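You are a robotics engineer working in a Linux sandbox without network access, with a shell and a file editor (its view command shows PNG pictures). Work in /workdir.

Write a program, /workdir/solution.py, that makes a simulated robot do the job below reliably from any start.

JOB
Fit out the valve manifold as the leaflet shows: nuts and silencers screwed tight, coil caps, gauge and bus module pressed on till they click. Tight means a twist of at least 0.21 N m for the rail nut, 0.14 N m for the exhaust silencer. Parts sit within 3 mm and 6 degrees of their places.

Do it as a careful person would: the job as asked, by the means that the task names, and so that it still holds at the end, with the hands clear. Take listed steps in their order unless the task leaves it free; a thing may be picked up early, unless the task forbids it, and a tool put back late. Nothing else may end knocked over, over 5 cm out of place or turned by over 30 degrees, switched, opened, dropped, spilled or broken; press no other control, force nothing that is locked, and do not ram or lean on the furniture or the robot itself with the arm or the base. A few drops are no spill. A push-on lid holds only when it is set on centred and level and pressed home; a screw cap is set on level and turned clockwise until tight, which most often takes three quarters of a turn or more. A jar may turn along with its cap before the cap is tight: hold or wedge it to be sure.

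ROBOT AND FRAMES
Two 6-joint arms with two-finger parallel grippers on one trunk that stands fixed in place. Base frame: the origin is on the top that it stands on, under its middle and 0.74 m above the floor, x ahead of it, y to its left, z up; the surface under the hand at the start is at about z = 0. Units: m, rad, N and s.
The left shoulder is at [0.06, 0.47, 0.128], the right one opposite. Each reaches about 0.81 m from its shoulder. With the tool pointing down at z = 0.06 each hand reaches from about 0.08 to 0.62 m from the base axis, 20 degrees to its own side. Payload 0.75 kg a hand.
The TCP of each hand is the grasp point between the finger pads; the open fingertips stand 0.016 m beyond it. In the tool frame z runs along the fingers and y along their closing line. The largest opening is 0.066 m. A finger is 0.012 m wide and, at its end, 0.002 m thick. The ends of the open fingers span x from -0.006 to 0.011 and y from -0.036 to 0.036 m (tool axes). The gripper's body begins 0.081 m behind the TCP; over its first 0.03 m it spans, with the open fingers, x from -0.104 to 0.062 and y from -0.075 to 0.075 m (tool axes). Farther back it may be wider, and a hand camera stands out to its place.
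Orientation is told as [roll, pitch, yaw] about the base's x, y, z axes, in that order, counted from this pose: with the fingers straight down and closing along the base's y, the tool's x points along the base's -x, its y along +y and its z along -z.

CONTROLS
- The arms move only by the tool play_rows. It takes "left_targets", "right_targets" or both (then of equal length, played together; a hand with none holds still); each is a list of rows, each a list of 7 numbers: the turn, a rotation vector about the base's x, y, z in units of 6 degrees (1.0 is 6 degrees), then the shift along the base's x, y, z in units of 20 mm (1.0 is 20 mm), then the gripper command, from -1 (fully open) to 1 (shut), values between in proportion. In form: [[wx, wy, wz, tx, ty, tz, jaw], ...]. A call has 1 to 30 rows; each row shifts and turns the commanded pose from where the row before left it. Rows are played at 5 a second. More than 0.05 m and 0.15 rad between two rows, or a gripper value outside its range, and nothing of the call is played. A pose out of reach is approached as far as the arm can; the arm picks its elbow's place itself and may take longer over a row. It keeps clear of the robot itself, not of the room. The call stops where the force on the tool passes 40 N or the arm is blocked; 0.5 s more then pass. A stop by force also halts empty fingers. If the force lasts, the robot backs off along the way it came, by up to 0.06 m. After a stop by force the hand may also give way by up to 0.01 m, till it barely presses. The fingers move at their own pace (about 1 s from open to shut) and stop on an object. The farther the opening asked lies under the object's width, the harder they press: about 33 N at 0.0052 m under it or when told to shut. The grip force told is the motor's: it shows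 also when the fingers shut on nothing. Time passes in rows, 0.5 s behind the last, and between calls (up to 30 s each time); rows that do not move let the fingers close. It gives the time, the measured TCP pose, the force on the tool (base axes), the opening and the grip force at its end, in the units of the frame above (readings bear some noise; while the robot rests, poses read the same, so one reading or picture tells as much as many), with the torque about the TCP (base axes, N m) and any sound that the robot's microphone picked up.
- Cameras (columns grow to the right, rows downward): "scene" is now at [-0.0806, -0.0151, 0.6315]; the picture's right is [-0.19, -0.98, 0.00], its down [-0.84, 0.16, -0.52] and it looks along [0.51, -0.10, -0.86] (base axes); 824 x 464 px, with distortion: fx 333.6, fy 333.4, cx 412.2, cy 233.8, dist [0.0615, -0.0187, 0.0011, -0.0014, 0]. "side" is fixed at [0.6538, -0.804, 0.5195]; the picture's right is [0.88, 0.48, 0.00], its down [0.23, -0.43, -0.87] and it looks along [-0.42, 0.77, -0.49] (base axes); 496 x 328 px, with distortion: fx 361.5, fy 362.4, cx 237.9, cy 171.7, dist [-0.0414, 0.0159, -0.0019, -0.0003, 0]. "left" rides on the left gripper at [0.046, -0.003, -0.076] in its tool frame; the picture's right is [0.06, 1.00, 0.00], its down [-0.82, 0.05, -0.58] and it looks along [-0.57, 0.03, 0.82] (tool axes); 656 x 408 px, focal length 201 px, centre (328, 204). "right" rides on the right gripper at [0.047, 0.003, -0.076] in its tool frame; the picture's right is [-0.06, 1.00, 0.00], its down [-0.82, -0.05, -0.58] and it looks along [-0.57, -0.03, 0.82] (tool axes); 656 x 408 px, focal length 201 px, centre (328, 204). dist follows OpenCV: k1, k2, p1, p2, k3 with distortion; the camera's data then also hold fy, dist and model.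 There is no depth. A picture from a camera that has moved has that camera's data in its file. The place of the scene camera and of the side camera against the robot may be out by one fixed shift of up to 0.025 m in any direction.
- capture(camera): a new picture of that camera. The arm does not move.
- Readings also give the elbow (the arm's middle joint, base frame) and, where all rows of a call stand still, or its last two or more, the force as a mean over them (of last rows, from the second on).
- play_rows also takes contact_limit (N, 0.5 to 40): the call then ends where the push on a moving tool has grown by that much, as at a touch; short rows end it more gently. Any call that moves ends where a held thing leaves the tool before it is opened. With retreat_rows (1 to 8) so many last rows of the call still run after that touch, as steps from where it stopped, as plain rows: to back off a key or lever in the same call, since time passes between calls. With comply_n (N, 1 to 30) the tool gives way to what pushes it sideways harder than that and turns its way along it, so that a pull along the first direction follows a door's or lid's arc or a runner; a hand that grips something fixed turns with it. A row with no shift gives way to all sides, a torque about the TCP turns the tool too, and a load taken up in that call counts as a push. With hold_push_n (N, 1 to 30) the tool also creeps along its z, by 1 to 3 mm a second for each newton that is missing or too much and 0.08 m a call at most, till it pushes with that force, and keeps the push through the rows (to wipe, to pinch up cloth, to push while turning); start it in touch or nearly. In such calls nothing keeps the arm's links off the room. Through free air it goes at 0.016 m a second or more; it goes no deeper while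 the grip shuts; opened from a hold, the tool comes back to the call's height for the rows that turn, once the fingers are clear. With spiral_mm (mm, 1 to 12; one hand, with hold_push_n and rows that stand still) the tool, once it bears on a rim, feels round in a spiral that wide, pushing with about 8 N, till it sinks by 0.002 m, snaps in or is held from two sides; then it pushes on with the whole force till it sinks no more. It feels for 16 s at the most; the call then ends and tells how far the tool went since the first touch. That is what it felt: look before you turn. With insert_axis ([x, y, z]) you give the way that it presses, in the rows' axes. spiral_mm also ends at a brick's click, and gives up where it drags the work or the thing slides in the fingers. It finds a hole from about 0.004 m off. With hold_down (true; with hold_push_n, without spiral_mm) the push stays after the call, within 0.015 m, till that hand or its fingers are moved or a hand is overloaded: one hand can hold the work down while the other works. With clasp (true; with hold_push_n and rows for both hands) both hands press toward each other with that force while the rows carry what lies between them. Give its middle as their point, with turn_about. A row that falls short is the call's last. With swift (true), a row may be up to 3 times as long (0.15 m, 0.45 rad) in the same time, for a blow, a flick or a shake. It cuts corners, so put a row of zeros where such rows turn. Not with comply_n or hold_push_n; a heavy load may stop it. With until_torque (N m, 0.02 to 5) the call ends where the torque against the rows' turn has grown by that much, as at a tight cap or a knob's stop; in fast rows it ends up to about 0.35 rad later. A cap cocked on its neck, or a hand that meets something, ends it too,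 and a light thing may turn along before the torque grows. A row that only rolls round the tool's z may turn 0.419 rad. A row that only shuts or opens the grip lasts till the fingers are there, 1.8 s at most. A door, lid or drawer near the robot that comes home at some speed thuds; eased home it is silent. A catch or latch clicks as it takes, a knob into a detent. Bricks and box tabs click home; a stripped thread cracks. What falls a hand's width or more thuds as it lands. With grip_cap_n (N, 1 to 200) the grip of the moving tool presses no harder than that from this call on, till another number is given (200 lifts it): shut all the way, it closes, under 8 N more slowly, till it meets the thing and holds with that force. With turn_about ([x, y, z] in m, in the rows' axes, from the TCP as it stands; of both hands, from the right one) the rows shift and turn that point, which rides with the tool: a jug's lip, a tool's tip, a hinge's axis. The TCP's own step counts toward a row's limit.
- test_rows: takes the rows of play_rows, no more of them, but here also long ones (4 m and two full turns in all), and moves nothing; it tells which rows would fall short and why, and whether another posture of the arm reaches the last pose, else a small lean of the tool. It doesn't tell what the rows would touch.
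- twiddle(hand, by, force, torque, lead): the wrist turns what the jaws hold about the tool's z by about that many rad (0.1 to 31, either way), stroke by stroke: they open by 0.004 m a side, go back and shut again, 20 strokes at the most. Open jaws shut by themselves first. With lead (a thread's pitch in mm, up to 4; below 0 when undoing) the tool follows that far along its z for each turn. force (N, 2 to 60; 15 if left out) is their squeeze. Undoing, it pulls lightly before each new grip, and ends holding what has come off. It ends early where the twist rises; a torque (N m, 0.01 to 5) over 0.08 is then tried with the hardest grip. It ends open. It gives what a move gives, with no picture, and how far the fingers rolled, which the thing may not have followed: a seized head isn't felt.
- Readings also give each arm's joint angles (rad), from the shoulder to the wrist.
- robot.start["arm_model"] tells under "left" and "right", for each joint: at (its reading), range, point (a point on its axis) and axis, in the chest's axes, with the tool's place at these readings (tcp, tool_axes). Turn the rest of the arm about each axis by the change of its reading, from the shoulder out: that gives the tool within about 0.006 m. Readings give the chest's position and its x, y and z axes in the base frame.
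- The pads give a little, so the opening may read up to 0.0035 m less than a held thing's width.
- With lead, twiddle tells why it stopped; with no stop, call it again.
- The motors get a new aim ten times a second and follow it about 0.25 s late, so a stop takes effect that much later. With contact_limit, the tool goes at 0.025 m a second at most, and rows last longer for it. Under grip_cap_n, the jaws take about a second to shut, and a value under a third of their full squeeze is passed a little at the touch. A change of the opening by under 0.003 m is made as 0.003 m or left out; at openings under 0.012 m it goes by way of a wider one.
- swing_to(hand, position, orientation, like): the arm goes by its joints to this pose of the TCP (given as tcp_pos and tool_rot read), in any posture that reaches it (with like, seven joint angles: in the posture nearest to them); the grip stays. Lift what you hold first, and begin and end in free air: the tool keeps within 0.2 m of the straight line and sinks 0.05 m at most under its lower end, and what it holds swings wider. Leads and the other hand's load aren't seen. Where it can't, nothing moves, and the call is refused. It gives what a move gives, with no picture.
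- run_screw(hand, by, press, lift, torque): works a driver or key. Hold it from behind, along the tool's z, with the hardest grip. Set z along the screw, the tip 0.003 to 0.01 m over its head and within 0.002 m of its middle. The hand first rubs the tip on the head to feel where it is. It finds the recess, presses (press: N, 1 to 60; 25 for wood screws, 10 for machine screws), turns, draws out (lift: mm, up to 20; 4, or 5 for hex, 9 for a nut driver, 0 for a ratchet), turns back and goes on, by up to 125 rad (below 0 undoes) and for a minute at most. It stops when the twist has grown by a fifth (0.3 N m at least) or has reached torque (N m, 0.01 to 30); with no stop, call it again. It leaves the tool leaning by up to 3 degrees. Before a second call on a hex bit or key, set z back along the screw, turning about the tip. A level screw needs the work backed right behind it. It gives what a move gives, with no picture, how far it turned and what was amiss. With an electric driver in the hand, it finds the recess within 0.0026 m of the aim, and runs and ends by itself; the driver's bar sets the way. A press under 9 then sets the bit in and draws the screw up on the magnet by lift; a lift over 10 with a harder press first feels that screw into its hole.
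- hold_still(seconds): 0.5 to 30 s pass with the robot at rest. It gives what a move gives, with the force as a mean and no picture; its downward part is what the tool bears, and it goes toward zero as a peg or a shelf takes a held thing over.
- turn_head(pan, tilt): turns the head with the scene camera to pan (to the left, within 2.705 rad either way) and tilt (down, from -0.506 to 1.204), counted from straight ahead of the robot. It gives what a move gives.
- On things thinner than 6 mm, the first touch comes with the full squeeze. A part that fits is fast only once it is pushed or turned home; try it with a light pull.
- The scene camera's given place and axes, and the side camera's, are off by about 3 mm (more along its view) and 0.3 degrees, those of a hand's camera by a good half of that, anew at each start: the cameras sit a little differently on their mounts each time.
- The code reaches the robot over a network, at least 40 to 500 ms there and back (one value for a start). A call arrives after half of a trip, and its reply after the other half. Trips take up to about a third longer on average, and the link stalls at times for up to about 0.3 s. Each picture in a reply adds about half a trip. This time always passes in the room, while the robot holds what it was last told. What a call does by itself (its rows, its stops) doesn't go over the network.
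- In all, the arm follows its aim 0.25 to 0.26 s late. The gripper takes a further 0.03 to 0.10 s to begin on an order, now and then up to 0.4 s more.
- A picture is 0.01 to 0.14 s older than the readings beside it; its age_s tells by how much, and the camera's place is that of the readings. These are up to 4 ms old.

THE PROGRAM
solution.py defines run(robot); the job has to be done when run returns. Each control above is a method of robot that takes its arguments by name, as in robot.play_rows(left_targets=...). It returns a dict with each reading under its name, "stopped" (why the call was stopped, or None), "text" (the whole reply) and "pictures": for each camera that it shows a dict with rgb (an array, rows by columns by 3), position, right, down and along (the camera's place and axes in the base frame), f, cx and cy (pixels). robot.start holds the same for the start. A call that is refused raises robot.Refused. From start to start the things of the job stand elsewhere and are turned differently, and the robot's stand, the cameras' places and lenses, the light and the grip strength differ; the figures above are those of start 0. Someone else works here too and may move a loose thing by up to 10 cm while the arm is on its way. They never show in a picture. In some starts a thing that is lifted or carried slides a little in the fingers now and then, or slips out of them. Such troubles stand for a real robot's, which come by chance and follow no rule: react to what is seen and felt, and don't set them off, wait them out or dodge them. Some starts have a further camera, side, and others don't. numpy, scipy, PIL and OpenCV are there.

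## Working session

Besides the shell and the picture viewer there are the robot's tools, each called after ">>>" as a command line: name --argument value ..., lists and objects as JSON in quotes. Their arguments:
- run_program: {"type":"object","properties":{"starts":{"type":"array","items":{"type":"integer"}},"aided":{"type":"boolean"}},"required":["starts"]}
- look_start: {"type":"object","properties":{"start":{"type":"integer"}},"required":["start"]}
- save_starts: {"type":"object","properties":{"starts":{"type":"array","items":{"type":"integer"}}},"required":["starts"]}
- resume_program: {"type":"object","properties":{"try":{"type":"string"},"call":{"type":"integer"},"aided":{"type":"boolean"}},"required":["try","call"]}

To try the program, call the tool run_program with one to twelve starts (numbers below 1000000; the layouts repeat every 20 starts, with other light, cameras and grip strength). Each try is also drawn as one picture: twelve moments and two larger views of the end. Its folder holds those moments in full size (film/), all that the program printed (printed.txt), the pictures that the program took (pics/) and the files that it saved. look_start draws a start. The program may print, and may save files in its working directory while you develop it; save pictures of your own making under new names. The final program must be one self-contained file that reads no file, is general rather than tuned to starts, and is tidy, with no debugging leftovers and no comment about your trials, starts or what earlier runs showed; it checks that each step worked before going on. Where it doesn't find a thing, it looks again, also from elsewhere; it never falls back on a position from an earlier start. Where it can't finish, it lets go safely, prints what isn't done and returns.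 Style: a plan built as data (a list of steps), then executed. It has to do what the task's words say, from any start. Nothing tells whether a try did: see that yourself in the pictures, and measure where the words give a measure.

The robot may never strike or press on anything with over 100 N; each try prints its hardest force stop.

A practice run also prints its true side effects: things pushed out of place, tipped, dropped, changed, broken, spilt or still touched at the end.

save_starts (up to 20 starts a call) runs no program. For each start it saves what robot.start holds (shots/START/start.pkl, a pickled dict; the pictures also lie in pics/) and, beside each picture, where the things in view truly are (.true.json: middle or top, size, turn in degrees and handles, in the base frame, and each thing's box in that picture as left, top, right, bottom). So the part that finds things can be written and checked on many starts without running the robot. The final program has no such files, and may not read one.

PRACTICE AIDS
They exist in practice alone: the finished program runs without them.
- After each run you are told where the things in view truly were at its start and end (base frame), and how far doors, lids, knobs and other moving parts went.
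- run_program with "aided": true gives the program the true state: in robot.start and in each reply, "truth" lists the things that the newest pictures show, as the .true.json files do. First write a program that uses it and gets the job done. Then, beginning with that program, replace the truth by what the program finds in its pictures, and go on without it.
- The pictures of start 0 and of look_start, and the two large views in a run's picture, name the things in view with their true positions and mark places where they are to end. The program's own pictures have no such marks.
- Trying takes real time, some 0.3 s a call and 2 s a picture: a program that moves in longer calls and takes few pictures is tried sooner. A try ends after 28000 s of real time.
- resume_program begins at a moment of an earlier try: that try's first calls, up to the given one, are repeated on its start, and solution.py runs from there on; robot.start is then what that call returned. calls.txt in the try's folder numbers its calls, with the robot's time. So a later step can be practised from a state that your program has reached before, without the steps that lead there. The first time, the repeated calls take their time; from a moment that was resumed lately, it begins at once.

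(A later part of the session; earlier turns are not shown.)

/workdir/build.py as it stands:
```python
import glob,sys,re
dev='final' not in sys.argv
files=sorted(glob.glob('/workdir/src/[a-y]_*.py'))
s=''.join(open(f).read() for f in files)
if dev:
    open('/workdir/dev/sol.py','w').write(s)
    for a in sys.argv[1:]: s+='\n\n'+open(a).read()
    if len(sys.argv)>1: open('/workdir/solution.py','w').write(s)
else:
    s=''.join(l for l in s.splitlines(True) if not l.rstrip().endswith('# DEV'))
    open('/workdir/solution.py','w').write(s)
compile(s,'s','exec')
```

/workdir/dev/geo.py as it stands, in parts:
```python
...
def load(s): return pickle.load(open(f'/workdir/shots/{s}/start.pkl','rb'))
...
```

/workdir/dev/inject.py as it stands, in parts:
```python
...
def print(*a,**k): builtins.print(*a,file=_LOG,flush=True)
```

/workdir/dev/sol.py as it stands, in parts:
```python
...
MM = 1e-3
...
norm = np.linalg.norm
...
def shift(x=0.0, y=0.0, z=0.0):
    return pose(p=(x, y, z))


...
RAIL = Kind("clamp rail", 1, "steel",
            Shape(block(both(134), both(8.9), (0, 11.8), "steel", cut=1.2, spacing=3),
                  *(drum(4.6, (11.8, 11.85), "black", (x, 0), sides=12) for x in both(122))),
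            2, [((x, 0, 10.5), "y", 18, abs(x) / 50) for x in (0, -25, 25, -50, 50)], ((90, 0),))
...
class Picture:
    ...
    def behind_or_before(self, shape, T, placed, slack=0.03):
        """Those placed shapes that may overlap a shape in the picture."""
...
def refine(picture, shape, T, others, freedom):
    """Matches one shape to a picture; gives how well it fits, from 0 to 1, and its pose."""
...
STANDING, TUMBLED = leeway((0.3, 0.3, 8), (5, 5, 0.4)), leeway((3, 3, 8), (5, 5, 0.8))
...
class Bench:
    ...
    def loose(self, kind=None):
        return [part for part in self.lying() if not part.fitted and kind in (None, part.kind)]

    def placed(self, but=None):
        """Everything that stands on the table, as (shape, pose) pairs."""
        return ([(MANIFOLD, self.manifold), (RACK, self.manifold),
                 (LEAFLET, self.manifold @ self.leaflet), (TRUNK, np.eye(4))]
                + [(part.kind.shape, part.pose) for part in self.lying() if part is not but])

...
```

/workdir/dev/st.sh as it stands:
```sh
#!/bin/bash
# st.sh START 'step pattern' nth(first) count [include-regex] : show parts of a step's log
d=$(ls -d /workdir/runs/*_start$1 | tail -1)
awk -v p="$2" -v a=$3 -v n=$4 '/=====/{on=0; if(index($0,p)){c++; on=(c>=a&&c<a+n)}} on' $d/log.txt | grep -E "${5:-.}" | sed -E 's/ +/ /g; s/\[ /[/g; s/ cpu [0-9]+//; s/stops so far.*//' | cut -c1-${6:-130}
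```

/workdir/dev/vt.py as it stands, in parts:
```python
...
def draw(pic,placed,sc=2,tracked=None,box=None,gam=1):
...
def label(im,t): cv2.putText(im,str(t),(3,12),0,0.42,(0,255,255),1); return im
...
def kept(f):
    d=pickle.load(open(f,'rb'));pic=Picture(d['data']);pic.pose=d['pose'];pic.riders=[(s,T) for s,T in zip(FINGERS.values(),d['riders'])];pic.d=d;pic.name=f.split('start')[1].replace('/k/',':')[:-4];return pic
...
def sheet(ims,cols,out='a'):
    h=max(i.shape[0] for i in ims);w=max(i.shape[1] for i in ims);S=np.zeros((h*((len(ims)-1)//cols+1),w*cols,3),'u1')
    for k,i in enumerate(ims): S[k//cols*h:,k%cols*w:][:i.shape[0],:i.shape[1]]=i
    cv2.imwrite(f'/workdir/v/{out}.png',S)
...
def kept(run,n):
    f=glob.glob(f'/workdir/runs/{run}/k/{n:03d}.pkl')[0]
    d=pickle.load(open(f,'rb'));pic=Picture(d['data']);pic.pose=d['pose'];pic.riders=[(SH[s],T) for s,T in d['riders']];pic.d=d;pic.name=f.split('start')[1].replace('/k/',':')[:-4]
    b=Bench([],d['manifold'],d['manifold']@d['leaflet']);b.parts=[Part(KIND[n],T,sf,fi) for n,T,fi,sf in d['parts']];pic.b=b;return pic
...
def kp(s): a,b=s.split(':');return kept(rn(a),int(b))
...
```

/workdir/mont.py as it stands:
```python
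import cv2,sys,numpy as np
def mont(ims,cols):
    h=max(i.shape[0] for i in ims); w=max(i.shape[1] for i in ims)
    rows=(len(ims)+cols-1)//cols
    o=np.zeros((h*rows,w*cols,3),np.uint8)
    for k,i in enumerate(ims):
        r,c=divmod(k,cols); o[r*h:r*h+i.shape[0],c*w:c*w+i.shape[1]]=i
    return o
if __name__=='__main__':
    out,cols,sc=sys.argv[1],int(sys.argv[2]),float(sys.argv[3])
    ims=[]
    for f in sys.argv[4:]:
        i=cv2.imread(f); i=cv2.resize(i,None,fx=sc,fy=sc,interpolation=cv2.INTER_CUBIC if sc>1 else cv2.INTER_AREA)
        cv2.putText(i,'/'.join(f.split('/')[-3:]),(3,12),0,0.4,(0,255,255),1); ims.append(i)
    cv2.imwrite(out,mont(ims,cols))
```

View /workdir/v/a.png

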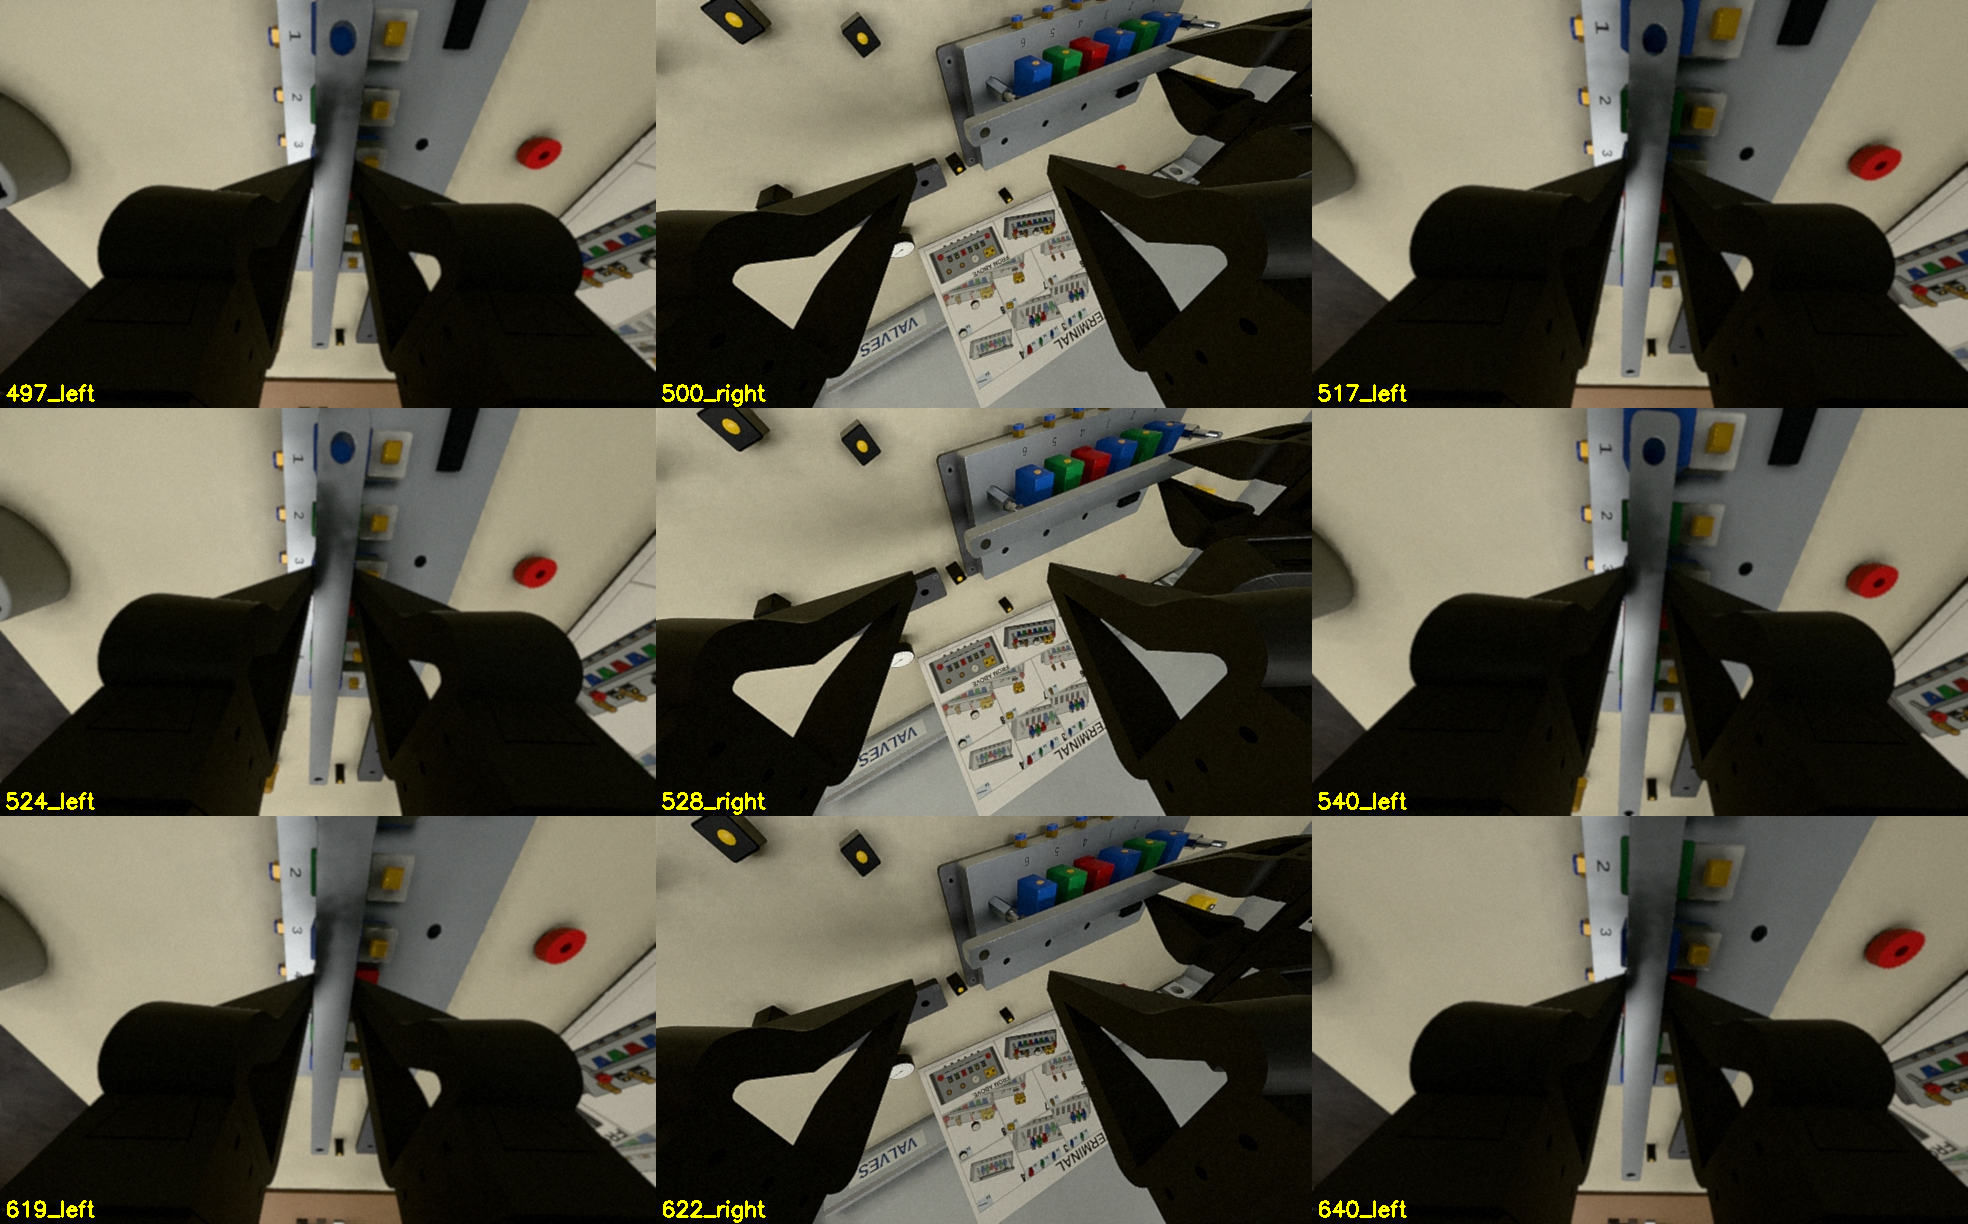

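```bash
cd /workdir && ls runs/035_start261/pics | grep scene; python - <<'EOF'
import cv2,numpy as np,glob
names=['468_left','475_right','481_left','483_left','592_left','604_left']
T=[]
for n in names:
    im=cv2.imread(f'runs/035_start261/pics/{n}.png'); cv2.putText(im,n,(5,400),0,0.7,(0,255,255),2); T.append(im)
cv2.imwrite('v/a.png',np.vstack([np.hstack(T[i:i+2]) for i in range(0,6,2)]))
EOF
cat dev/vt.py; grep -n "RAIL = " -A8 src/c_shapes.py; cat src/d_vision.py
```

```text
000_scene.json
000_scene.png
006_scene.json
006_scene.png
053_scene.json
053_scene.png
import sys; sys.path[:0]=['/workdir','/workdir/dev']
import pickle,json,time
from sol import *
import sol,kin
from mont import mont
np.set_printoptions(precision=2,suppress=True,linewidth=200)
def draw(pic,placed,sc=2,tracked=None,box=None,gam=1):
    im=pic.rgb[:,:,::-1]
    if gam!=1: im=255*(im/255)**gam
    x0,y0,x1,y1=box or (0,0,*pic.size)
    im=cv2.warpAffine(im.astype('u1'),np.array([[sc,0,(0.5-x0)*sc-.5],[0,sc,(0.5-y0)*sc-.5]],float),(int((x1-x0)*sc),int((y1-y0)*sc)),flags=cv2.INTER_CUBIC)
    if placed:
        line=outline(pic,placed,tracked if tracked is not None else range(len(placed)))
        for u in line.uv: cv2.circle(im,tuple(int(v) for v in (((u-[x0,y0]+.5)*sc-.5)*16).round()),12,(255,0,255),-1,cv2.LINE_AA,4)
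    return im
def label(im,t): cv2.putText(im,str(t),(3,12),0,0.42,(0,255,255),1); return im
def free(r,t): return np.diag(np.r_[np.broadcast_to(r,3)*DEG,np.broadcast_to(t,3)*MM])
def oldpic(e):
    pic=Picture(e[5]); h=e[1]; tool=kin.tcp(e[4],h); pic.tool=tool; pic.mount=inverse(tool)@pic.pose
    pic.riders=fingers(inverse(pic.mount),e[4][h+'_opening']); return pic
import glob
def kept(f):
    d=pickle.load(open(f,'rb'));pic=Picture(d['data']);pic.pose=d['pose'];pic.riders=[(s,T) for s,T in zip(FINGERS.values(),d['riders'])];pic.d=d;pic.name=f.split('start')[1].replace('/k/',':')[:-4];return pic
def tags(pat): return [(f,pickle.load(open(f,'rb'))['tag']) for f in sorted(glob.glob(f'/workdir/runs/{pat}/k/*.pkl'))]
def sheet(ims,cols,out='a'):
    h=max(i.shape[0] for i in ims);w=max(i.shape[1] for i in ims);S=np.zeros((h*((len(ims)-1)//cols+1),w*cols,3),'u1')
    for k,i in enumerate(ims): S[k//cols*h:,k%cols*w:][:i.shape[0],:i.shape[1]]=i
    cv2.imwrite(f'/workdir/v/{out}.png',S)
def tri(obs):
    A=0;b=0
    for pic,uv in obs:
        d=pic.pose[:3,:3]@pic.rays(np.array(uv,float))[0];P=np.eye(3)-np.outer(d,d);A=A+P;b=b+P@pic.pose[:3,3]
    p=np.linalg.solve(A,b);return p,[round(norm(pic.pixels(p)-uv),1) for pic,uv in obs]
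KIND={k.name:k for k in KINDS}
def tpose(t): return pose(rot_z(t['yaw']*DEG),np.array(t['centre'])*[1,1,0])
SH={k.name:k.shape for k in KINDS}|{'L%d'%i:s for i,s in enumerate(LINKS)}|{'F%d'%i:s for i,s in FINGERS.items()}
def kept(run,n):
    f=glob.glob(f'/workdir/runs/{run}/k/{n:03d}.pkl')[0]
    d=pickle.load(open(f,'rb'));pic=Picture(d['data']);pic.pose=d['pose'];pic.riders=[(SH[s],T) for s,T in d['riders']];pic.d=d;pic.name=f.split('start')[1].replace('/k/',':')[:-4]
    b=Bench([],d['manifold'],d['manifold']@d['leaflet']);b.parts=[Part(KIND[n],T,sf,fi) for n,T,fi,sf in d['parts']];pic.b=b;return pic
sol.log=print;sol.keep=lambda *a:0
def kept(run,n=None):
    f=run if n is None else glob.glob(f'/workdir/runs/{run}/k/{n:03d}.pkl')[0]
    d=pickle.load(open(f,'rb'))
    b=Bench([],d['manifold'],d['manifold']@d['leaflet']);b.parts=[Part(KIND[n],T,sf,fi) for n,T,fi,sf in d['parts']]
    pic=Picture(d['data'],d['pose'],[(SH[s],T) for s,T in d['riders']],b.placed());pic.d=d;pic.name=f.split('start')[1].replace('/k/',':')[:-4];pic.b=b;return pic
sol.off=lambda *a:'';sol.truth_near=lambda *a:''
def scat(x,y,c=None,s=None,t='',W=320,H=200,yr=None):
    x=np.asarray(x,float);y=np.asarray(y,float);im=np.full((H,W,3),255,'u1');y0,y1=yr or (y.min()-1e-9,y.max());x0,x1=x.min()-1e-9,x.max()
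    Y=lambda v:int(H-8-(v-y0)/(y1-y0)*(H-24));st=10**np.floor(np.log10((y1-y0)/2.5))
    if (y1-y0)/st>10: st*=5
    for v in np.arange(np.ceil(y0/st)*st,y1,st): cv2.line(im,(0,Y(v)),(W,Y(v)),(120,)*3 if abs(v)<1e-9 else (220,)*3);cv2.putText(im,'%g'%round(v,6),(0,Y(v)),0,.33,0)
    for i in range(len(x)): cv2.circle(im,(int(24+(x[i]-x0)/(x1-x0)*(W-30)),Y(y[i])),int(s[i]) if s is not None else 2,(0,0,0) if c is None else (0,0,220) if c[i]>.5 else (220,0,0) if c[i]<-.5 else (0,170,0),-1)
    cv2.putText(im,t+' x %.3g..%.3g'%(x0,x1),(30,11),0,.4,0);return im
def rn(s): return s if '_' in s else sorted(glob.glob(f'/workdir/runs/*_start{s}'))[-1].split('/')[-1]
def kp(s): a,b=s.split(':');return kept(rn(a),int(b))
PAL=np.array([(200,220,230),(170,160,150),(255,255,255),(90,90,90),(0,0,0),(0,0,255),(0,0,110),(255,0,0),(0,200,0),(0,130,200),(0,255,255)],'u1')
def around(pic,p,r=45): u=pic.pixels(p);return (int(u[0]-r),int(u[1]-r),int(u[0]+r),int(u[1]+r))
def classes(pic,box,sc):
    s=pic.shares.astype('f4');im=PAL[s.argmax(0)];im[s.max(0)<.5]=(255,0,255)
    q=type('P',(),{})();q.rgb=im[:,:,::-1];q.size=pic.size;return draw(q,[],sc,box=box)
def true_manifold(run):
    d=pickle.load(open(sorted(glob.glob(f'/workdir/runs/{run}/k/*.pkl'))[-1],'rb'));M=d['manifold']
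    return pose(rot_z(-90*DEG),[round((M[0,3]-.339)/.05)*.05+.339,round(M[1,3]/.05)*.05,0])
166:RAIL = Kind("clamp rail", 1, "steel",
167-            Shape(block(both(134), both(8.9), (0, 11.8), "steel", cut=1.2, spacing=3),
168-                  *(drum(4.6, (11.8, 11.85), "black", (x, 0), sides=12) for x in both(122))),
169-            2, [((x, 0, 10.5), "y", 18, abs(x) / 50) for x in (0, -25, 25, -50, 50)], ((90, 0),))
170-RAIL_ENDS = np.outer(both(134), [MM, 0, 0])
171-NUT = Kind("rail nut", 2, "red",
172-           Shape(drum(13.9, (5.2, 16), "red"), drum(4.1, (16, 16.05), "maroon", sides=12),
173-                 drum(8.5, (0.05, 5.2), "red", sides=12, tracked=0),
174-                 drum(4.1, (0, 0.05), "maroon", sides=12)),


# ------------------------------------------------------------------------------------ pictures

def sample(image, uv):
    """The image's values at the places uv, an array of any shape that ends in (column, row)."""
    flat = np.nan_to_num(uv.reshape(-1, 2)).clip(-9, 9999).astype("f4")
    grid = np.resize(flat, (len(flat) // 256 + 1, 256, 2))
    values = cv2.remap(image, grid, None, cv2.INTER_LINEAR, borderMode=cv2.BORDER_REPLICATE)
    values = values.reshape(-1, *image.shape[2:])[:len(flat)]
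    return values.reshape(*uv.shape[:-1], *image.shape[2:])


def camera_pose(data):
    axes = np.array([data["right"], data["down"], data["along"]]).T
    return pose(rot(rotvec(axes)), data["position"])


BLOOM = 0.35


class Picture:
    """One picture with its camera. A hand's camera also knows its fingers, which hide things.

    bloom is by how many pixels white spreads into black.
    """

    LOOKS = np.array(list(PALETTE.values()), "f4").reshape(-1, 2, 2, 3).transpose(1, 2, 3, 0)

    def __init__(self, data, camera=None, riders=(), placed=(), bloom=BLOOM):
        self.bloom = bloom
        self.rgb = np.asarray(data["rgb"], "f4")
        self.size = np.array(self.rgb.shape[1::-1])
        self.focal = np.array([data["f"], data.get("fy", data["f"])])
        self.centre = np.array([data["cx"], data["cy"]]) - 0.5
        self.dist = np.array(data.get("dist", np.zeros(5)), float)
        self.pose = camera_pose(data) if camera is None else camera
        self.data = data  # DEV
        self.riders = list(riders)
        self.table = self.table_colour(placed)  # DEV
        self.smooth = cv2.GaussianBlur(self.rgb / self.table_colour(placed), (0, 0), 0.6)
        red, green, blue = cv2.split(np.log(self.smooth + 0.08))
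        red, blue = red - green, blue - green
        damping = 1 / np.sqrt(1 + 2 * (red * red + blue * blue))
        self.tones = cv2.merge([red * damping, blue * damping, np.log(self.smooth.mean(2) + 0.08)])

    def table_colour(self, placed):
        """The colour of the bare table where it is well lit."""
        uv = np.mgrid[2:self.size[0]:6, 2:self.size[1]:6].reshape(2, -1).T
        pixels = sample(cv2.blur(self.rgb, (5, 5)), uv) + 1
        pale = (pixels.max(1) < 2.2 * pixels.min(1)) & (pixels[:, 1] > 60)
        near = pale & (np.abs(self.on_level(uv, 0)[:, :2] - [0.3, 0]) < [0.32, 0.54]).all(1)
        bare = near & ~self.cover(placed, margin=12)[uv[:, 1], uv[:, 0]]
        pixels = pixels[next((mask for mask in (bare, near, pale) if mask.sum() > 80), ...)]
        return np.median(pixels[pixels[:, 1] >= np.median(pixels[:, 1])], axis=0)

    def project(self, points):
        """Pixels of points in the camera's frame."""
        xy = points[..., :2] / np.maximum(points[..., 2:], 1e-3)
        if self.dist.any():
            k1, k2, p1, p2, k3 = self.dist
            r2 = np.minimum((xy ** 2).sum(-1, keepdims=True), 3.5)
            radial = 1 + r2 * (k1 + r2 * (k2 + r2 * k3)) + 2 * (xy @ [[p2], [p1]])
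            xy = xy * radial + r2 * [p2, p1]
        return xy * self.focal + self.centre

    def pixels(self, points):
        return self.project(apply(inverse(self.pose), points))

    def rays(self, uv):
        """Unit rays, in the camera's frame, through pixels."""
        xy = (np.reshape(uv, (-1, 2)) - self.centre) / self.focal
        if self.dist.any() and len(xy):
            xy = cv2.undistortPoints(xy[:, None], np.eye(3), self.dist)[:, 0]
        return unit(np.c_[xy, np.ones(len(xy))])

    def on_level(self, uv, height):
        """The points at a height that the pixels show."""
        rays, eye = self.rays(uv) @ self.pose[:3, :3].T, self.pose[:3, 3]
        return eye + rays * ((height - eye[2]) / np.minimum(rays[:, 2:], -1e-3))

    def holds(self, uv, margin=3):
        return ((uv >= margin) & (uv < self.size - margin)).all(-1)

    def unlikeness(self, tones, colour):
        """How far tones, given as three arrays, are from the nearer of a colour's two looks."""
        usual, other = (sum(np.square((t - m[colour]) / s[colour]) for t, m, s in zip(tones, *look))
                        for look in self.LOOKS)
        return np.minimum(usual, other + 2)

    def likeness(self, tones, colour):
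        """How well tones go with a colour, from 0 to 1."""
        return 1 / (1 + (self.unlikeness(np.moveaxis(tones, -1, 0), colour) / 12) ** 2)

    @cached_property
    def shares(self):
        """For each colour a map of how likely each pixel is to show it."""
        tones = cv2.split(self.tones)
        maps = np.array([1 / np.square(np.square(1 + self.unlikeness(tones, colour) / 8))
                         for colour in COLOUR.values()])
        return np.minimum(1.3 * maps / np.maximum(maps.max(0), 0.025), 1).astype("f2")

    def cover(self, placed, colours=PALETTE, margin=2):
        """A mask of the pixels in which the placed shapes, seen from above, show the colours."""
        mask = np.zeros(self.size[::-1], "u1")
        wanted = [COLOUR[name] for name in colours]
        solids = [(apply(T, solid.corners), solid.colour in wanted)
                  for shape, T in self.in_view(placed) for solid in shape.solids]
        for corners, shown in sorted(solids, key=lambda solid: max(solid[0] @ self.pose[2, :3])):
            if corners[:, 2].max() > 0.02:
                uv = np.rint(self.project(corners)).clip(-30000, 30000).astype("i4")
                cv2.fillConvexPoly(mask, cv2.convexHull(uv), int(shown))
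        return cv2.dilate(mask, np.ones((2 * margin + 1,) * 2, "u1")) > 0

    def behind_or_before(self, shape, T, placed, slack=0.03):
        """Those placed shapes that may overlap a shape in the picture."""
        def cone(shape, T, slack=0.0):
            ray = apply(T, shape.middle) - self.pose[:3, 3]
            sine = (shape.radius + slack) / norm(ray)
            return unit(ray), np.arcsin(sine) if sine < 1 else np.pi

        axis, width = cone(shape, T, slack)
        return [other for other in placed for ray, spread in [cone(*other)]
                if np.arccos(np.clip(axis @ ray, -1, 1)) < width + spread]

    def in_view(self, placed):
        """The (shape, pose) pairs in the camera's frame, followed by what rides with it."""
        to_camera = inverse(self.pose)
        return [(shape, to_camera @ T) for shape, T in placed] + self.riders


@dataclass
class Outline:
    """The visible edge points of some placed shapes.

    sides holds the colours due on either side of each, beyond tells which side is off the
    shape, and scale is the number of pixels to a millimetre.
    """
    owner: np.ndarray
    local: np.ndarray
    uv: np.ndarray
    normal: np.ndarray
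    weight: np.ndarray
    sides: np.ndarray
    beyond: np.ndarray
    scale: np.ndarray


def outline(picture, placed, tracked, gap=1.3, most=2000):
    """The outline of those placed shapes whose indices are in tracked."""
    placed = picture.in_view(placed)
    owner, local, points, ends = [], [], [], []
    for k in tracked:
        shape, T = placed[k]
        edges = shape.edges[shape.edges_facing(inverse(T)[:3, 3])]
        owner.append(np.full(len(edges), k))
        local.append(edges[:, 0])
        points.append(apply(T, edges[:, 0]))
        ends.append(apply(T, edges[:, 0] + edges[:, 1]))
    owner, local, points, ends = map(np.concatenate, (owner, local, points, ends))
    uv = picture.project(points)
    along = picture.project(ends) - uv
    keep = np.flatnonzero(picture.holds(uv) & (points[:, 2] > 0.02))
    keep = keep[::len(keep) // most + 1]
    owner, local, points, uv, along = (a[keep] for a in (owner, local, points, uv, along))
    normal = unit(along[:, ::-1] * [1, -1])
    probes = np.concatenate([uv, uv - gap * normal, uv + gap * normal])
    ranges, colour, face, hit = (a.reshape(3, len(uv), *a.shape[1:])
                                 for a in cast(placed, np.zeros(3), picture.rays(probes)))
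    keep = ranges[0] > norm(points, axis=1) - 0.7 * MM
    keep &= (hit[1] == owner) | (hit[2] == owner)
    alike = colour[1] == colour[2]
    keep &= ~alike | (((face[1] * face[2]).sum(1) < 0.5) & (colour[1] != COLOUR["black"]))
    weight = np.minimum(norm(along, axis=1) / 3, 1.2) * np.where(alike, 0.4, 1.0)
    columns = (owner, local, uv, normal, weight, colour[1:].T, (hit[1:] != owner).T,
               picture.focal[0] * MM / points[:, 2])
    return Outline(*(column[keep] for column in columns))


def edge_candidates(picture, line, span, count=3):
    """The best edges across each outline point: their offsets, merits and steps in brightness."""
    steps = np.arange(-span - 3, span + 3.01, 0.5)
    places = line.uv[:, None] + steps[:, None] * line.normal[:, None]
    aside = line.normal[:, None, ::-1] * [0.9, -0.9]
    profile = sum(sample(picture.smooth, places + k * aside) for k in (-1, 0, 1)) / 3
    change = profile[:, 3:] + profile[:, 2:-1] - profile[:, 1:-2] - profile[:, :-3]
    strength = norm(change, axis=2)
    tones = sample(picture.tones, places)
    likeness = [picture.likeness(tones, line.sides[:, k, None]) for k in (0, 1)]
    before, after = (np.maximum(likeness[k], 0.35 * line.beyond[:, k, None] * (1 - likeness[1 - k]))
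                     for k in (0, 1))
    left, middle, right = strength[:, 3:-5], strength[:, 4:-4], strength[:, 5:-3]
    agreement = (np.maximum(before[:, :-11], before[:, 2:-9])
                 * np.maximum(after[:, 9:-2], after[:, 11:]))
    shade = profile.mean(2) + 0.03
    merit = middle ** 2 / (middle ** 2 + (0.045 + 0.1 * shade[:, 5:-6]) ** 2) * agreement
    merit *= (middle > left) & (middle >= right)
    vertex = 0.25 * (right - left) / np.maximum(2 * middle - left - right, 1e-6)
    offsets = steps[5:-6] + 0.25 + vertex.clip(-0.25, 0.25)
    contrast = (shade[:, 10:-1] - shade[:, 1:-10]) / (shade[:, 10:-1] + shade[:, 1:-10])
    best = np.argsort(-merit, axis=1)[:, :count]
    return [np.take_along_axis(a, best, 1) for a in (offsets, merit, contrast)]


def leeway(degrees, millimetres):
    """A freedom to turn about and shift along x, y and z by so much."""
    spreads = np.r_[np.broadcast_to(degrees, 3) * DEG, np.broadcast_to(millimetres, 3) * MM]
    return np.diag(spreads)[:, spreads > 0]


@dataclass
class Sighting:
    """A shape to match to a picture.

    freedom is a 6 x n matrix whose columns are the twists, about the shape's middle, by which
    its pose is in doubt; None means that it stays as it is. support and extent come out of the
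    match: the share of its outline that was found, and how much outline was due.
    """
    shape: Shape
    pose: np.ndarray
    freedom: np.ndarray = None
    trust: float = 1.0
    support: float = 0.0
    extent: float = 0.0


def match(picture, sightings, camera_freedom=None, pivot=None, spans=(7, 3, 2)):
    """Moves the camera and the sightings so that their outlines fall on the picture's edges.

    The camera's freedom is about pivot. Gives the covariance that is left of its twist.
    """
    camera_freedom = np.zeros((6, 0)) if camera_freedom is None else camera_freedom
    pivot = picture.pose[:3, 3].copy() if pivot is None else pivot
    freedoms = [camera_freedom] + [np.zeros((6, 0)) if s.freedom is None else s.freedom
                                   for s in sightings]
    stops = np.cumsum([0] + [f.shape[1] for f in freedoms])
    slots = [slice(a, b) for a, b in zip(stops, stops[1:])]
    camera, starts = picture.pose.copy(), [s.pose.copy() for s in sightings]
    middles = [apply(s.pose, s.shape.middle) for s in sightings]
    tracked = [k for k, s in enumerate(sightings) if s.trust > 0]
    trust = np.array([s.trust for s in sightings])
    bloom, bloom_freedom = picture.bloom, 0.2 * (camera_freedom.size > 0)
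    state = np.zeros(stops[-1] + 1)
    information = np.eye(len(state))

    def place():
        motion = nudge(camera_freedom @ state[slots[0]], pivot)
        picture.pose, picture.bloom = motion @ camera, bloom + bloom_freedom * state[-1]
        for s, start, middle, freedom, slot in zip(sightings, starts, middles, freedoms[1:],
                                                   slots[1:]):
            s.pose = nudge(freedom @ state[slot], middle) @ start if freedom.size else start

    def linearise(line):
        """How far each point now lies along its search line, and the slopes of that."""
        points = np.zeros_like(line.local)
        for k in tracked:
            points[line.owner == k] = apply(sightings[k].pose, line.local[line.owner == k])
        seen = apply(inverse(picture.pose), points)
        across = line.normal * picture.focal / seen[:, 2:]
        pull = np.c_[across, -(across * seen[:, :2]).sum(1) / seen[:, 2]] @ picture.pose[:3, :3].T
        slopes = np.zeros((len(points), len(state)))
        for k in tracked:
            rows = line.owner == k
            for sign, centre, index in ((1, middles[k], k + 1), (-1, pivot, 0)):
                if freedoms[index].size:
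                    lever = np.c_[np.cross(points[rows] - centre, pull[rows]), pull[rows]]
                    slopes[rows, slots[index]] = sign * lever @ freedoms[index]
        return ((picture.project(seen) - line.uv) * line.normal).sum(1), slopes

    for span in spans:
        line = outline(picture, [(s.shape, s.pose) for s in sightings], tracked)
        if len(line.uv) < 3:
            found = np.zeros(len(line.uv))
            break
        offsets, merit, contrast = edge_candidates(picture, line, span)
        slack = np.hypot(1.0, 0.45 * line.scale)[:, None]
        for width in np.geomspace(span / 2, 0.55, 6 if span > 3 else 3):
            moved, slopes = linearise(line)
            gaps = offsets - moved[:, None] + picture.bloom * contrast
            shares = merit * np.exp(-0.5 * (gaps / width) ** 2)
            found = np.minimum(2.5 * (merit * (np.abs(gaps) < slack)).max(1), 1)
            total = shares.sum(1) + 1e-9
            slopes[:, -1] = -bloom_freedom * (shares * contrast).sum(1) / total
            weight = line.weight * trust[line.owner] * total / (total + 0.15) / width ** 2
            information = slopes.T @ (slopes * weight[:, None]) + np.eye(len(state))
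            wanted = (shares * gaps).sum(1) / total
            state += np.linalg.solve(information, slopes.T @ (weight * wanted) - state)
            place()
    for k in tracked:
        weight = line.weight * (line.owner == k) * (line.sides[:, 0] != line.sides[:, 1])
        sightings[k].extent = weight.sum()
        sightings[k].support = weight @ found / max(weight.sum(), 1e-9)
    return camera_freedom @ np.linalg.inv(information)[slots[0], slots[0]] @ camera_freedom.T


def best_turn(picture, placed, turns, gap):
    """Which of some turns of the camera best lays the first shape's colours on the picture.

    Looks gap pixels to either side of the outline. Gives the score, from 0 to 1, and the turn.
    """
    line = outline(picture, placed, [0], gap, most=260)
    keep = line.sides[:, 0] != line.sides[:, 1]
    if keep.sum() < 8:
        return 0.0, np.eye(3)
    score, contrast = line.weight[keep] / line.weight[keep].sum(), 0
    faint = COLOUR["steel"] in placed[0][0].colours
    for side, sign in enumerate((-1, 1)):
        rays = picture.rays(line.uv[keep] + sign * gap * line.normal[keep])
        uv = picture.project(rays.astype("f4") @ turns)
        column, row = np.rint(uv).clip(0, picture.size - 1).astype(int).transpose(2, 0, 1)
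        share, other = (picture.shares[line.sides[keep, k], row, column] for k in (side, 1 - side))
        share = np.maximum(share, 0.7 * line.beyond[keep, side] * (1 - other))
        score = score * np.where(picture.holds(uv), share, 0.5)
        if faint:
            contrast = contrast + sign * picture.tones[row, column]
    if faint:
        score = score * np.minimum(norm(contrast, axis=-1) / 0.1, 1)
    score = score.sum(1)
    best = np.argmax(score - 0.1 * norm(turns - np.eye(3), axis=(1, 2)))
    return score[best], turns[best].astype(float)


def turns_about(ray, step, count, rolls=(0,)):
    """A grid of turns that swing a ray aside by up to count steps, and roll about it."""
    axes = rot_between(UP, unit(ray)) * step
    steps = range(-count, count + 1)
    return np.array([rot(axes @ v) for v in itertools.product(steps, steps, rolls)], "f4")


def turn_to_fit(picture, placed, reach):
    """Turns a camera that may be far off, by up to reach, till the first shape roughly fits."""
    ray = apply(inverse(picture.pose), placed[0][1][:3, 3])
    for step, gap in ((reach / 7, 3.5), (reach / 20, 2.0)):
        _, turn = best_turn(picture, placed, turns_about(ray, step, 7, range(-4, 5, 2)), gap)
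        picture.pose = picture.pose @ pose(rot(rotvec(turn)))


def scan(picture, shape, poses, others, reach, step):
    """Slides each of some poses, level, by up to reach; gives (score, pose) pairs, best first."""
    results, turns, aimed = [], None, None
    for T in poses:
        middle = apply(T, shape.middle)
        ray = apply(inverse(picture.pose), middle)
        if aimed is None or norm(ray - aimed) > 0.02:
            turns, aimed = turns_about(ray, step / norm(ray), round(reach / step)), ray
        gap = max(1.3, 0.8 * step * picture.focal[0] / norm(ray))
        score, turn = best_turn(picture, [(shape, T)] + others, turns, gap)
        found = picture.on_level(picture.project(ray @ turn), middle[2])[0]
        results.append((score, shift(*(found - middle)) @ T))
    return sorted(results, key=lambda result: -result[0])
```

View /workdir/v/a.png

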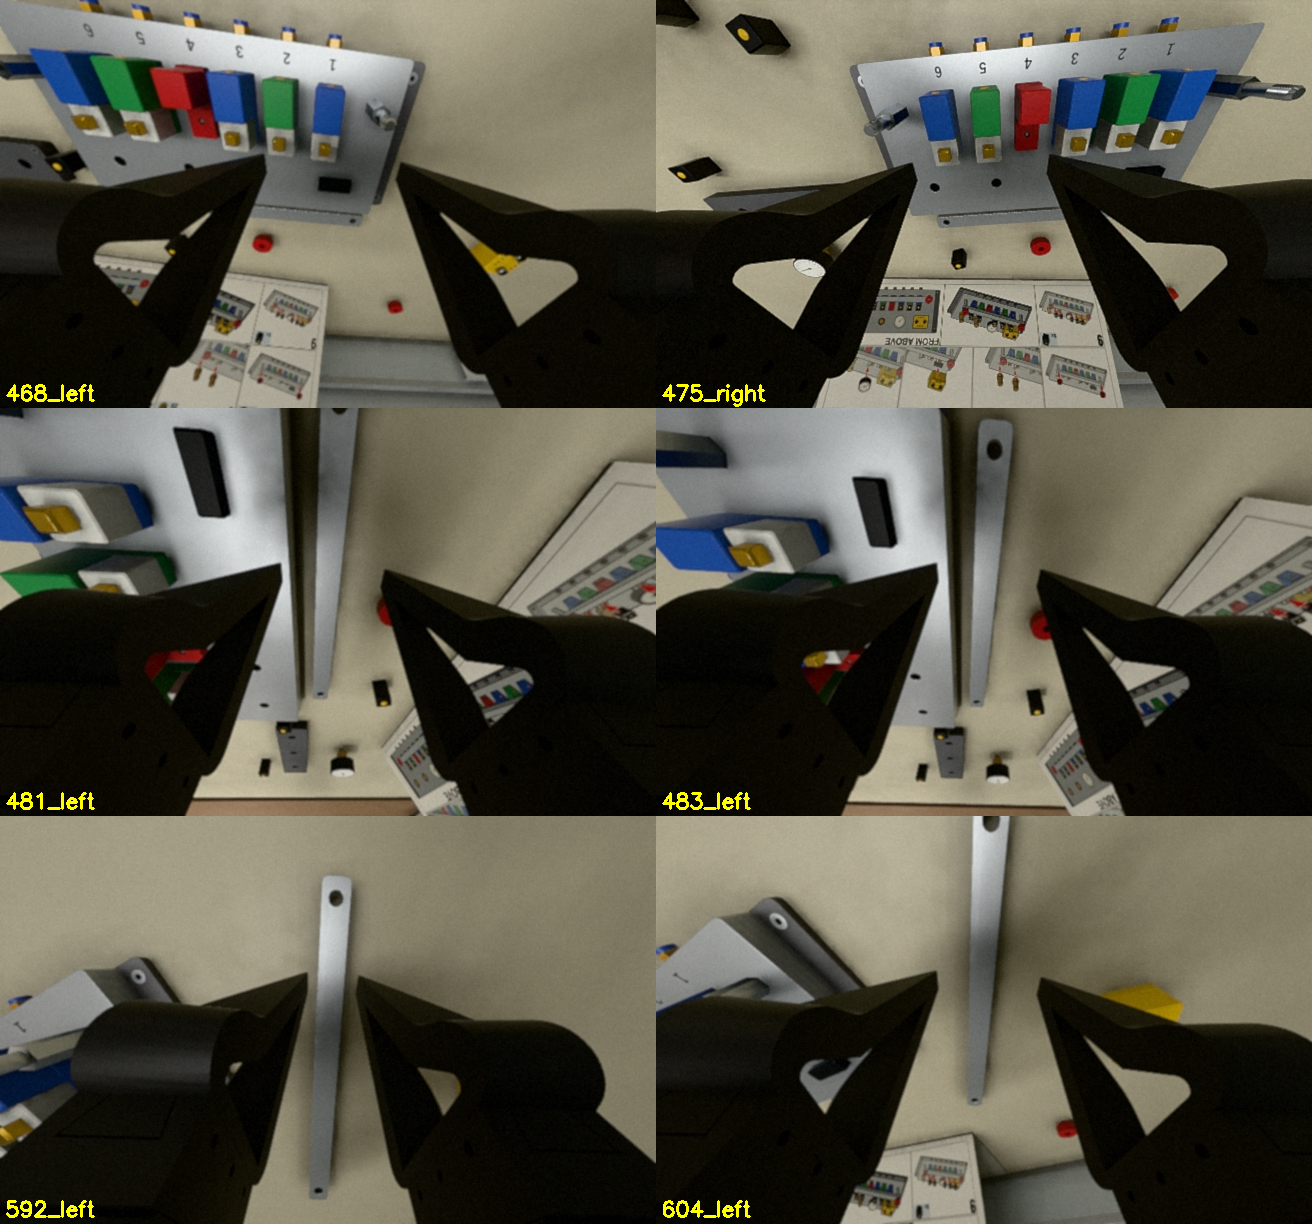

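```bash
cd /workdir && python build.py >/dev/null; cat dev/trace.py; dev/st.sh 241 'set on clamp rail' 1 60 'pic|check|sight|load|hover|lowered' 200
```

```text
import pickle,time,os,traceback
np.set_printoptions(precision=1,suppress=True,linewidth=200)
_LOG=open('log.txt','w'); _N=[0]; _T={}
def log(*a): print(*a,file=_LOG,flush=True)
_STD=('_tcp_pos','_tool_rot','_contact_force','_ft_torque','_opening','_finger_force','_joint angles','_elbow','chest','head pan','clock','joints allow','_mean force','stops so far')
_BIN=open('moves.pkl','wb')
def trace(arm):
    r=arm.reply; extra=[l for l in r['text'].splitlines() if not any(k in l.split(':')[0] for k in _STD)]
    opts=dict(_T['call']);rows=opts.pop(arm.name+'_targets',[])
    pickle.dump(dict(arm=arm.name,rows=rows,opts=opts,reply={k:v for k,v in r.items() if k not in('truth','pictures')},aim=arm.aim,drag=arm.drag.copy(),reading=arm.reading,load=arm.load and arm.load.kind.name,by=[f.name for f in traceback.extract_stack()[-7:-3]]),_BIN);_BIN.flush()
    log('%.1f'%r['clock'],arm.name[0],'n%d'%len(rows),*[f'{k}={v}' for k,v in opts.items()],arm.tool[:3,3]*1e3,'F',arm.force.round(),'Mz %.2f'%r[arm.name+'_ft_torque'][2],'op %.1f/%.0f'%(arm.opening*1e3,r[arm.name+'_finger_force']),*extra)
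def keep(pic,bench,arm):
    _N[0]+=1; os.makedirs('k',exist_ok=True)
    names={id(k.shape):k.name for k in KINDS}|{id(s):'L%d'%i for i,s in enumerate(LINKS)}|{id(s):'F%d'%i for i,s in FINGERS.items()}
    d=dict(data=pic.data,pose=pic.pose,riders=[(names[id(s)],T) for s,T in pic.riders],manifold=bench.manifold,leaflet=bench.leaflet,parts=[(p.kind.name,p.pose,p.fitted,p.seen_from) for p in bench.lying()],truth=_T.get('truth'))
    if arm: d|=dict(tool=arm.tool,opening=arm.opening,load=arm.load and arm.load.kind.name,hold=arm.hold,arm=arm.name)
    pickle.dump(d,open('k/%03d.pkl'%_N[0],'wb')); log('  pic',_N[0],'cpu %.0f'%time.process_time()); return _N[0]
class Spy:
    def __init__(s,r): s.r=r
    def __getattr__(s,k): return getattr(s.r,k)
    def play_rows(s,**k): _T['call']=k; return s.r.play_rows(**k)
    def swing_to(s,**k):
        _T['call']={}
        try: return s.r.swing_to(**k)
        except s.r.Refused as e: log('REFUSED',e); raise
    def capture(s,**k):
        o=s.r.capture(**k); _T['truth']=o.get('truth'); ('heard' in o['text']) and log('CAPTURE',o['text']); return o
def truth_near(name,p):
    c=[t for t in _T.get('truth') or [] if t['name']==name]
    if not c: return None
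    t=min(c,key=lambda t:norm(np.array(t['centre'])-p)); return t['centre'],t['yaw'],t['tilt'],t.get('foot_top_z')
def off(T,G):
    tw=twist_between(G,T); return 'r%s t%s'%(G[:3,:3].T@tw[:3]/DEG,G[:3,:3].T@tw[3:]/MM)
 pic 55
 check clamp rail 0.96 d=0.16 [437.8 12.6 -0.4] moved [-1.5 0.8 -0.4] lean 0
 pic 56
 check clamp rail 0.96 d=0.17 [437.6 12.3 -0.5] moved [-0.1 -0.2 -0.2] lean 0
 pick miss [-0.1 0.4 -0.3] cost 3.7
 load sup 0.97>0.97 ext 167 change [-0.1 -0.4 -0.1] [-0.2 -0.1 -2.6]
 pic 57
 load sup 0.97>0.97 ext 167 change [-0. 0.1 0. ] [0.3 -0. -0.4]
 pic 58
 load sup 0.96>0.96 ext 167 change [-0. -0. 0.] [0.3 0. -0.1]
 pic 59
 pic 60
 sight [67.9 68.7 70.2 71.2 79.3 74.2 72.7 71.9 71.8 70. 70.1] r[0.2 -0.2 -0.2] t[-3.2 1.5 -1.2] ([0.302, -0.001, 0.096], -90.0, 0, [0.089, 0.102]) [298.9 -1. 90.6]
 pic 61
 hover r[0.2 -0.4 0.1] t[0.5 0.2 23.7] slant 1
 load sup 0.65>0.94 ext 166 change [-0.2 0.6 -0.1] [0.2 -0.7 -1.2]
 pic 62
 lowered clamp rail False r[-0.4 -0.3 0.2] t[0.8 0.8 24.7] ([0.301, 0.002, 0.092], -90.0, 0, [0.086, 0.098])
 load sup 0.93>0.93 ext 166 change [0. -0. 0.] [0.1 0. 0.2]
 pic 63
 load sup 0.96>0.96 ext 166 change [-0. 0.1 -0. ] [-0. -0. -0.1]
 pic 64
 load sup 0.94>0.94 ext 165 change [0. -0. -0.] [0.1 0. 0.1]
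 pic 65
 pic 66
 sight [32.4 30.6 31.7 31. 32.2 31.6 32.3 31. 26.4 29.2 28.2] r[-0.1 0.5 0.8] t[-20.4 0.7 -1. ] ([0.301, 0.002, 0.094], -90.0, 0, [0.088, 0.101]) [300. -17.6 89.9]
 pic 67
 hover r[-0.1 -0. -0. ] t[-0.2 -0.2 26. ] slant 0
 load sup 0.94>0.94 ext 159 change [0. 0. 0.] [0. -0. 0.]
 pic 68
 lowered clamp rail True r[-0.2 0.2 0.1] t[-0.3 0.3 0.7] ([0.302, 0.001, 0.068], -90.0, 0, [0.062, 0.074])
 pic 69
```

```bash
cd /workdir && cat > dev/t112.py <<'EOF'
# lengthwise score profile of the lying rail in close hand pictures
from vt import *
sol.log=lambda *a:0
runs=sum((sorted(glob.glob(f'/workdir/runs/{r}_*')) for r in sys.argv[1].split(',')),[])
X=np.arange(-48,49,6)
for run in runs:
    for f in sorted(glob.glob(run+'/k/*.pkl'))[30:90]:
        d=pickle.load(open(f,'rb'))
        if 'arm' not in d or d['load']: continue
        r=[p for p in d['parts'] if p[0]=='clamp rail' and not p[2] and p[1][2,3]<.01]
        if not r or norm(r[0][1][:2,3]-d['tool'][:2,3])>.07: continue
        pic=kept(f);b=pic.b;part=b.loose(RAIL)[0];T=part.pose
        t=[t for t in d['truth'] or [] if t['name']=='clamp rail']
        e=(np.array(t[0]['centre'])-T[:3,3])@T[:3,0]/MM if t else np.nan
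        others=pic.behind_or_before(RAIL.shape,T,b.placed(but=part),.06)
        t0=time.time()
        fits=[refine(pic,RAIL.shape,T@shift(x*MM),others,STANDING) for x in X]
        s=np.array([f[0] for f in fits]);k=s.argmax()
        print(pic.name,'truth %+.0f'%e,'best %+.0f'%((fits[k][1][:3,3]-T[:3,3])@T[:3,0]/MM),' '.join('%2.0f'%(100*v) for v in s),'%.1fs'%(time.time()-t0))
EOF
cd dev; (OMP_NUM_THREADS=1 python t112.py 034 > /tmp/a.txt &  OMP_NUM_THREADS=1 python t112.py 030 > /tmp/b.txt; wait); cat /tmp/a.txt /tmp/b.txt
```

```text
240:065 truth -27 best -26 58 60 61 72 72 60 58 59 57 56 55 56 54 54 53 54 52 0.4s
241:055 truth +1 best -1 66 68 70 71 75 84 86 86 96 87 87 87 85 85 84 83 83 0.2s
241:056 truth +1 best +0 86 87 87 88 88 89 90 94 96 82 76 74 74 72 68 67 68 0.2s
242:059 truth +4 best -1 78 78 80 80 83 83 85 96 96 96 86 85 84 83 82 82 81 0.3s
243:050 truth -0 best -2 80 81 82 83 85 85 86 98 98 98 88 87 86 85 85 84 84 0.3s
244:059 truth +22 best +24 68 67 70 72 73 71 74 74 76 89 89 95 96 95 88 87 87 0.3s
245:050 truth -6 best +1 66 66 69 71 73 72 75 82 95 91 90 90 90 88 88 88 87 0.3s
246:050 truth +49 best -42  5  5  4  5  4  4  4  4  5  4  4  4  4  3  3  3  3 0.3s
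246:052 truth -3 best -0 59 57 58 59 59 60 61 64 81 65 65 69 75 74 75 75 71 0.3s
246:053 truth -3 best +1 67 67 67 70 69 85 90 95 95 96 95 90 89 87 87 86 86 0.3s
247:055 truth -3 best +1 67 67 70 73 74 74 77 84 96 93 90 90 90 88 88 88 87 0.3s
248:066 truth -2 best -1 85 85 86 86 88 89 89 95 95 95 82 76 70 66 66 66 66 0.3s
249:054 truth +5 best +1 83 83 84 84 86 86 87 91 91 91 86 78 69 68 66 65 65 0.3s
250:056 truth -0 best +1 84 85 85 86 86 87 88 96 96 96 88 86 76 72 72 70 70 0.3s
251:065 truth +2 best -1 75 81 82 82 84 86 88 98 98 98 88 88 86 85 85 84 84 0.3s
180:064 truth -35 best -37 69 81 80 79 77 74 72 71 71 72 73 71 70 70 69 70 68 0.3s
182:059 truth +4 best -2 74 79 80 81 84 84 86 96 96 94 87 86 84 84 84 83 83 0.2s
183:050 truth -0 best -2 74 82 82 83 85 85 87 98 98 98 88 87 86 85 85 84 84 0.3s
184:055 truth +13 best +15 68 68 71 73 73 72 74 75 81 88 95 95 88 88 87 86 85 0.3s
185:050 truth -6 best +1 57 57 60 60 62 63 64 75 82 76 77 77 77 76 76 76 76 0.3s
186:053 truth -1 best -1 67 66 66 69 70 71 71 86 89 88 87 86 86 86 85 85 85 0.3s
187:055 truth -3 best -1 66 68 71 74 73 74 76 92 94 92 90 90 89 88 88 88 87 0.3s
188:070 truth -2 best -1 86 87 87 87 89 89 90 95 95 95 90 78 71 69 68 67 66 0.3s
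189:052 truth +3 best -0 86 87 87 87 89 89 91 96 96 96 88 77 72 68 68 67 67 0.3s
191:065 truth +2 best -1 79 80 81 82 83 85 87 97 97 97 88 87 86 85 85 84 83 0.2s
192:050 truth +3 best +0 86 86 87 87 87 88 89 94 94 80 74 73 73 72 70 66 66 0.3s
197:058 truth +2 best +1 80 80 81 81 81 82 83 92 91 91 83 81 79 68 66 65 64 0.3s
```

```bash
cd /workdir && dev/st.sh 240 'set on clamp rail' 1 40 'pic|check|sight|load|hover|lowered|choose' 200; cd dev; OMP_NUM_THREADS=1 python - <<'EOF'
from vt import *
ims=[]
for s in ('240:65','180:64','241:66','246:52'):
    pic=kp(s);b=pic.b
    ims.append(label(draw(pic,b.placed(),1.4,gam=.8),s))
sheet(ims,2)
EOF
```

```text
 choose right cost 4.2 the studs [431.2 -190.2 0.1] slant 18
 pic 65
 check clamp rail 0.72 d=0.14 [429.6 -164.7 -0. ] moved [-1.6 25.4 -0.1] lean 1
 pick miss [-0.3 -0. -1.3] cost 4.7
 load sup 0.98>0.98 ext 143 change [-0.2 0.5 0.5] [0. 0.1 1.1]
 pic 66
 load sup 0.98>0.98 ext 143 change [-0.3 -0.1 -0. ] [-0. 0. 0.3]
 pic 67
 load sup 0.99>0.99 ext 143 change [-0.2 0. 0. ] [-0.2 0.1 -0.1]
 pic 68
 pic 69
 sight [59.2 63.7 64.3 67.3 70.7 80.5 80.5 70.6 61.1 60.1 59. ] r[-0.3 0.5 0.1] t[3.5 -0.9 -3.4] ([0.302, -0.102, 0.098], 90.0, 3, [0.089, 0.106]) [302.3 -103. 91.4]
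 pic 70
 hover r[-0.1 -0.1 -0. ] t[0.5 -0.3 23.9] slant 1
 load sup 0.34>0.99 ext 136 change [-0.4 -0.3 -0. ] [-1.1 -1. -3. ]
 pic 71
 lowered clamp rail True r[-0.6 -0.2 -0. ] t[0. 0.2 1.1] ([0.302, -0.099, 0.068], 90.0, 0, [0.062, 0.074])
 pic 72
```

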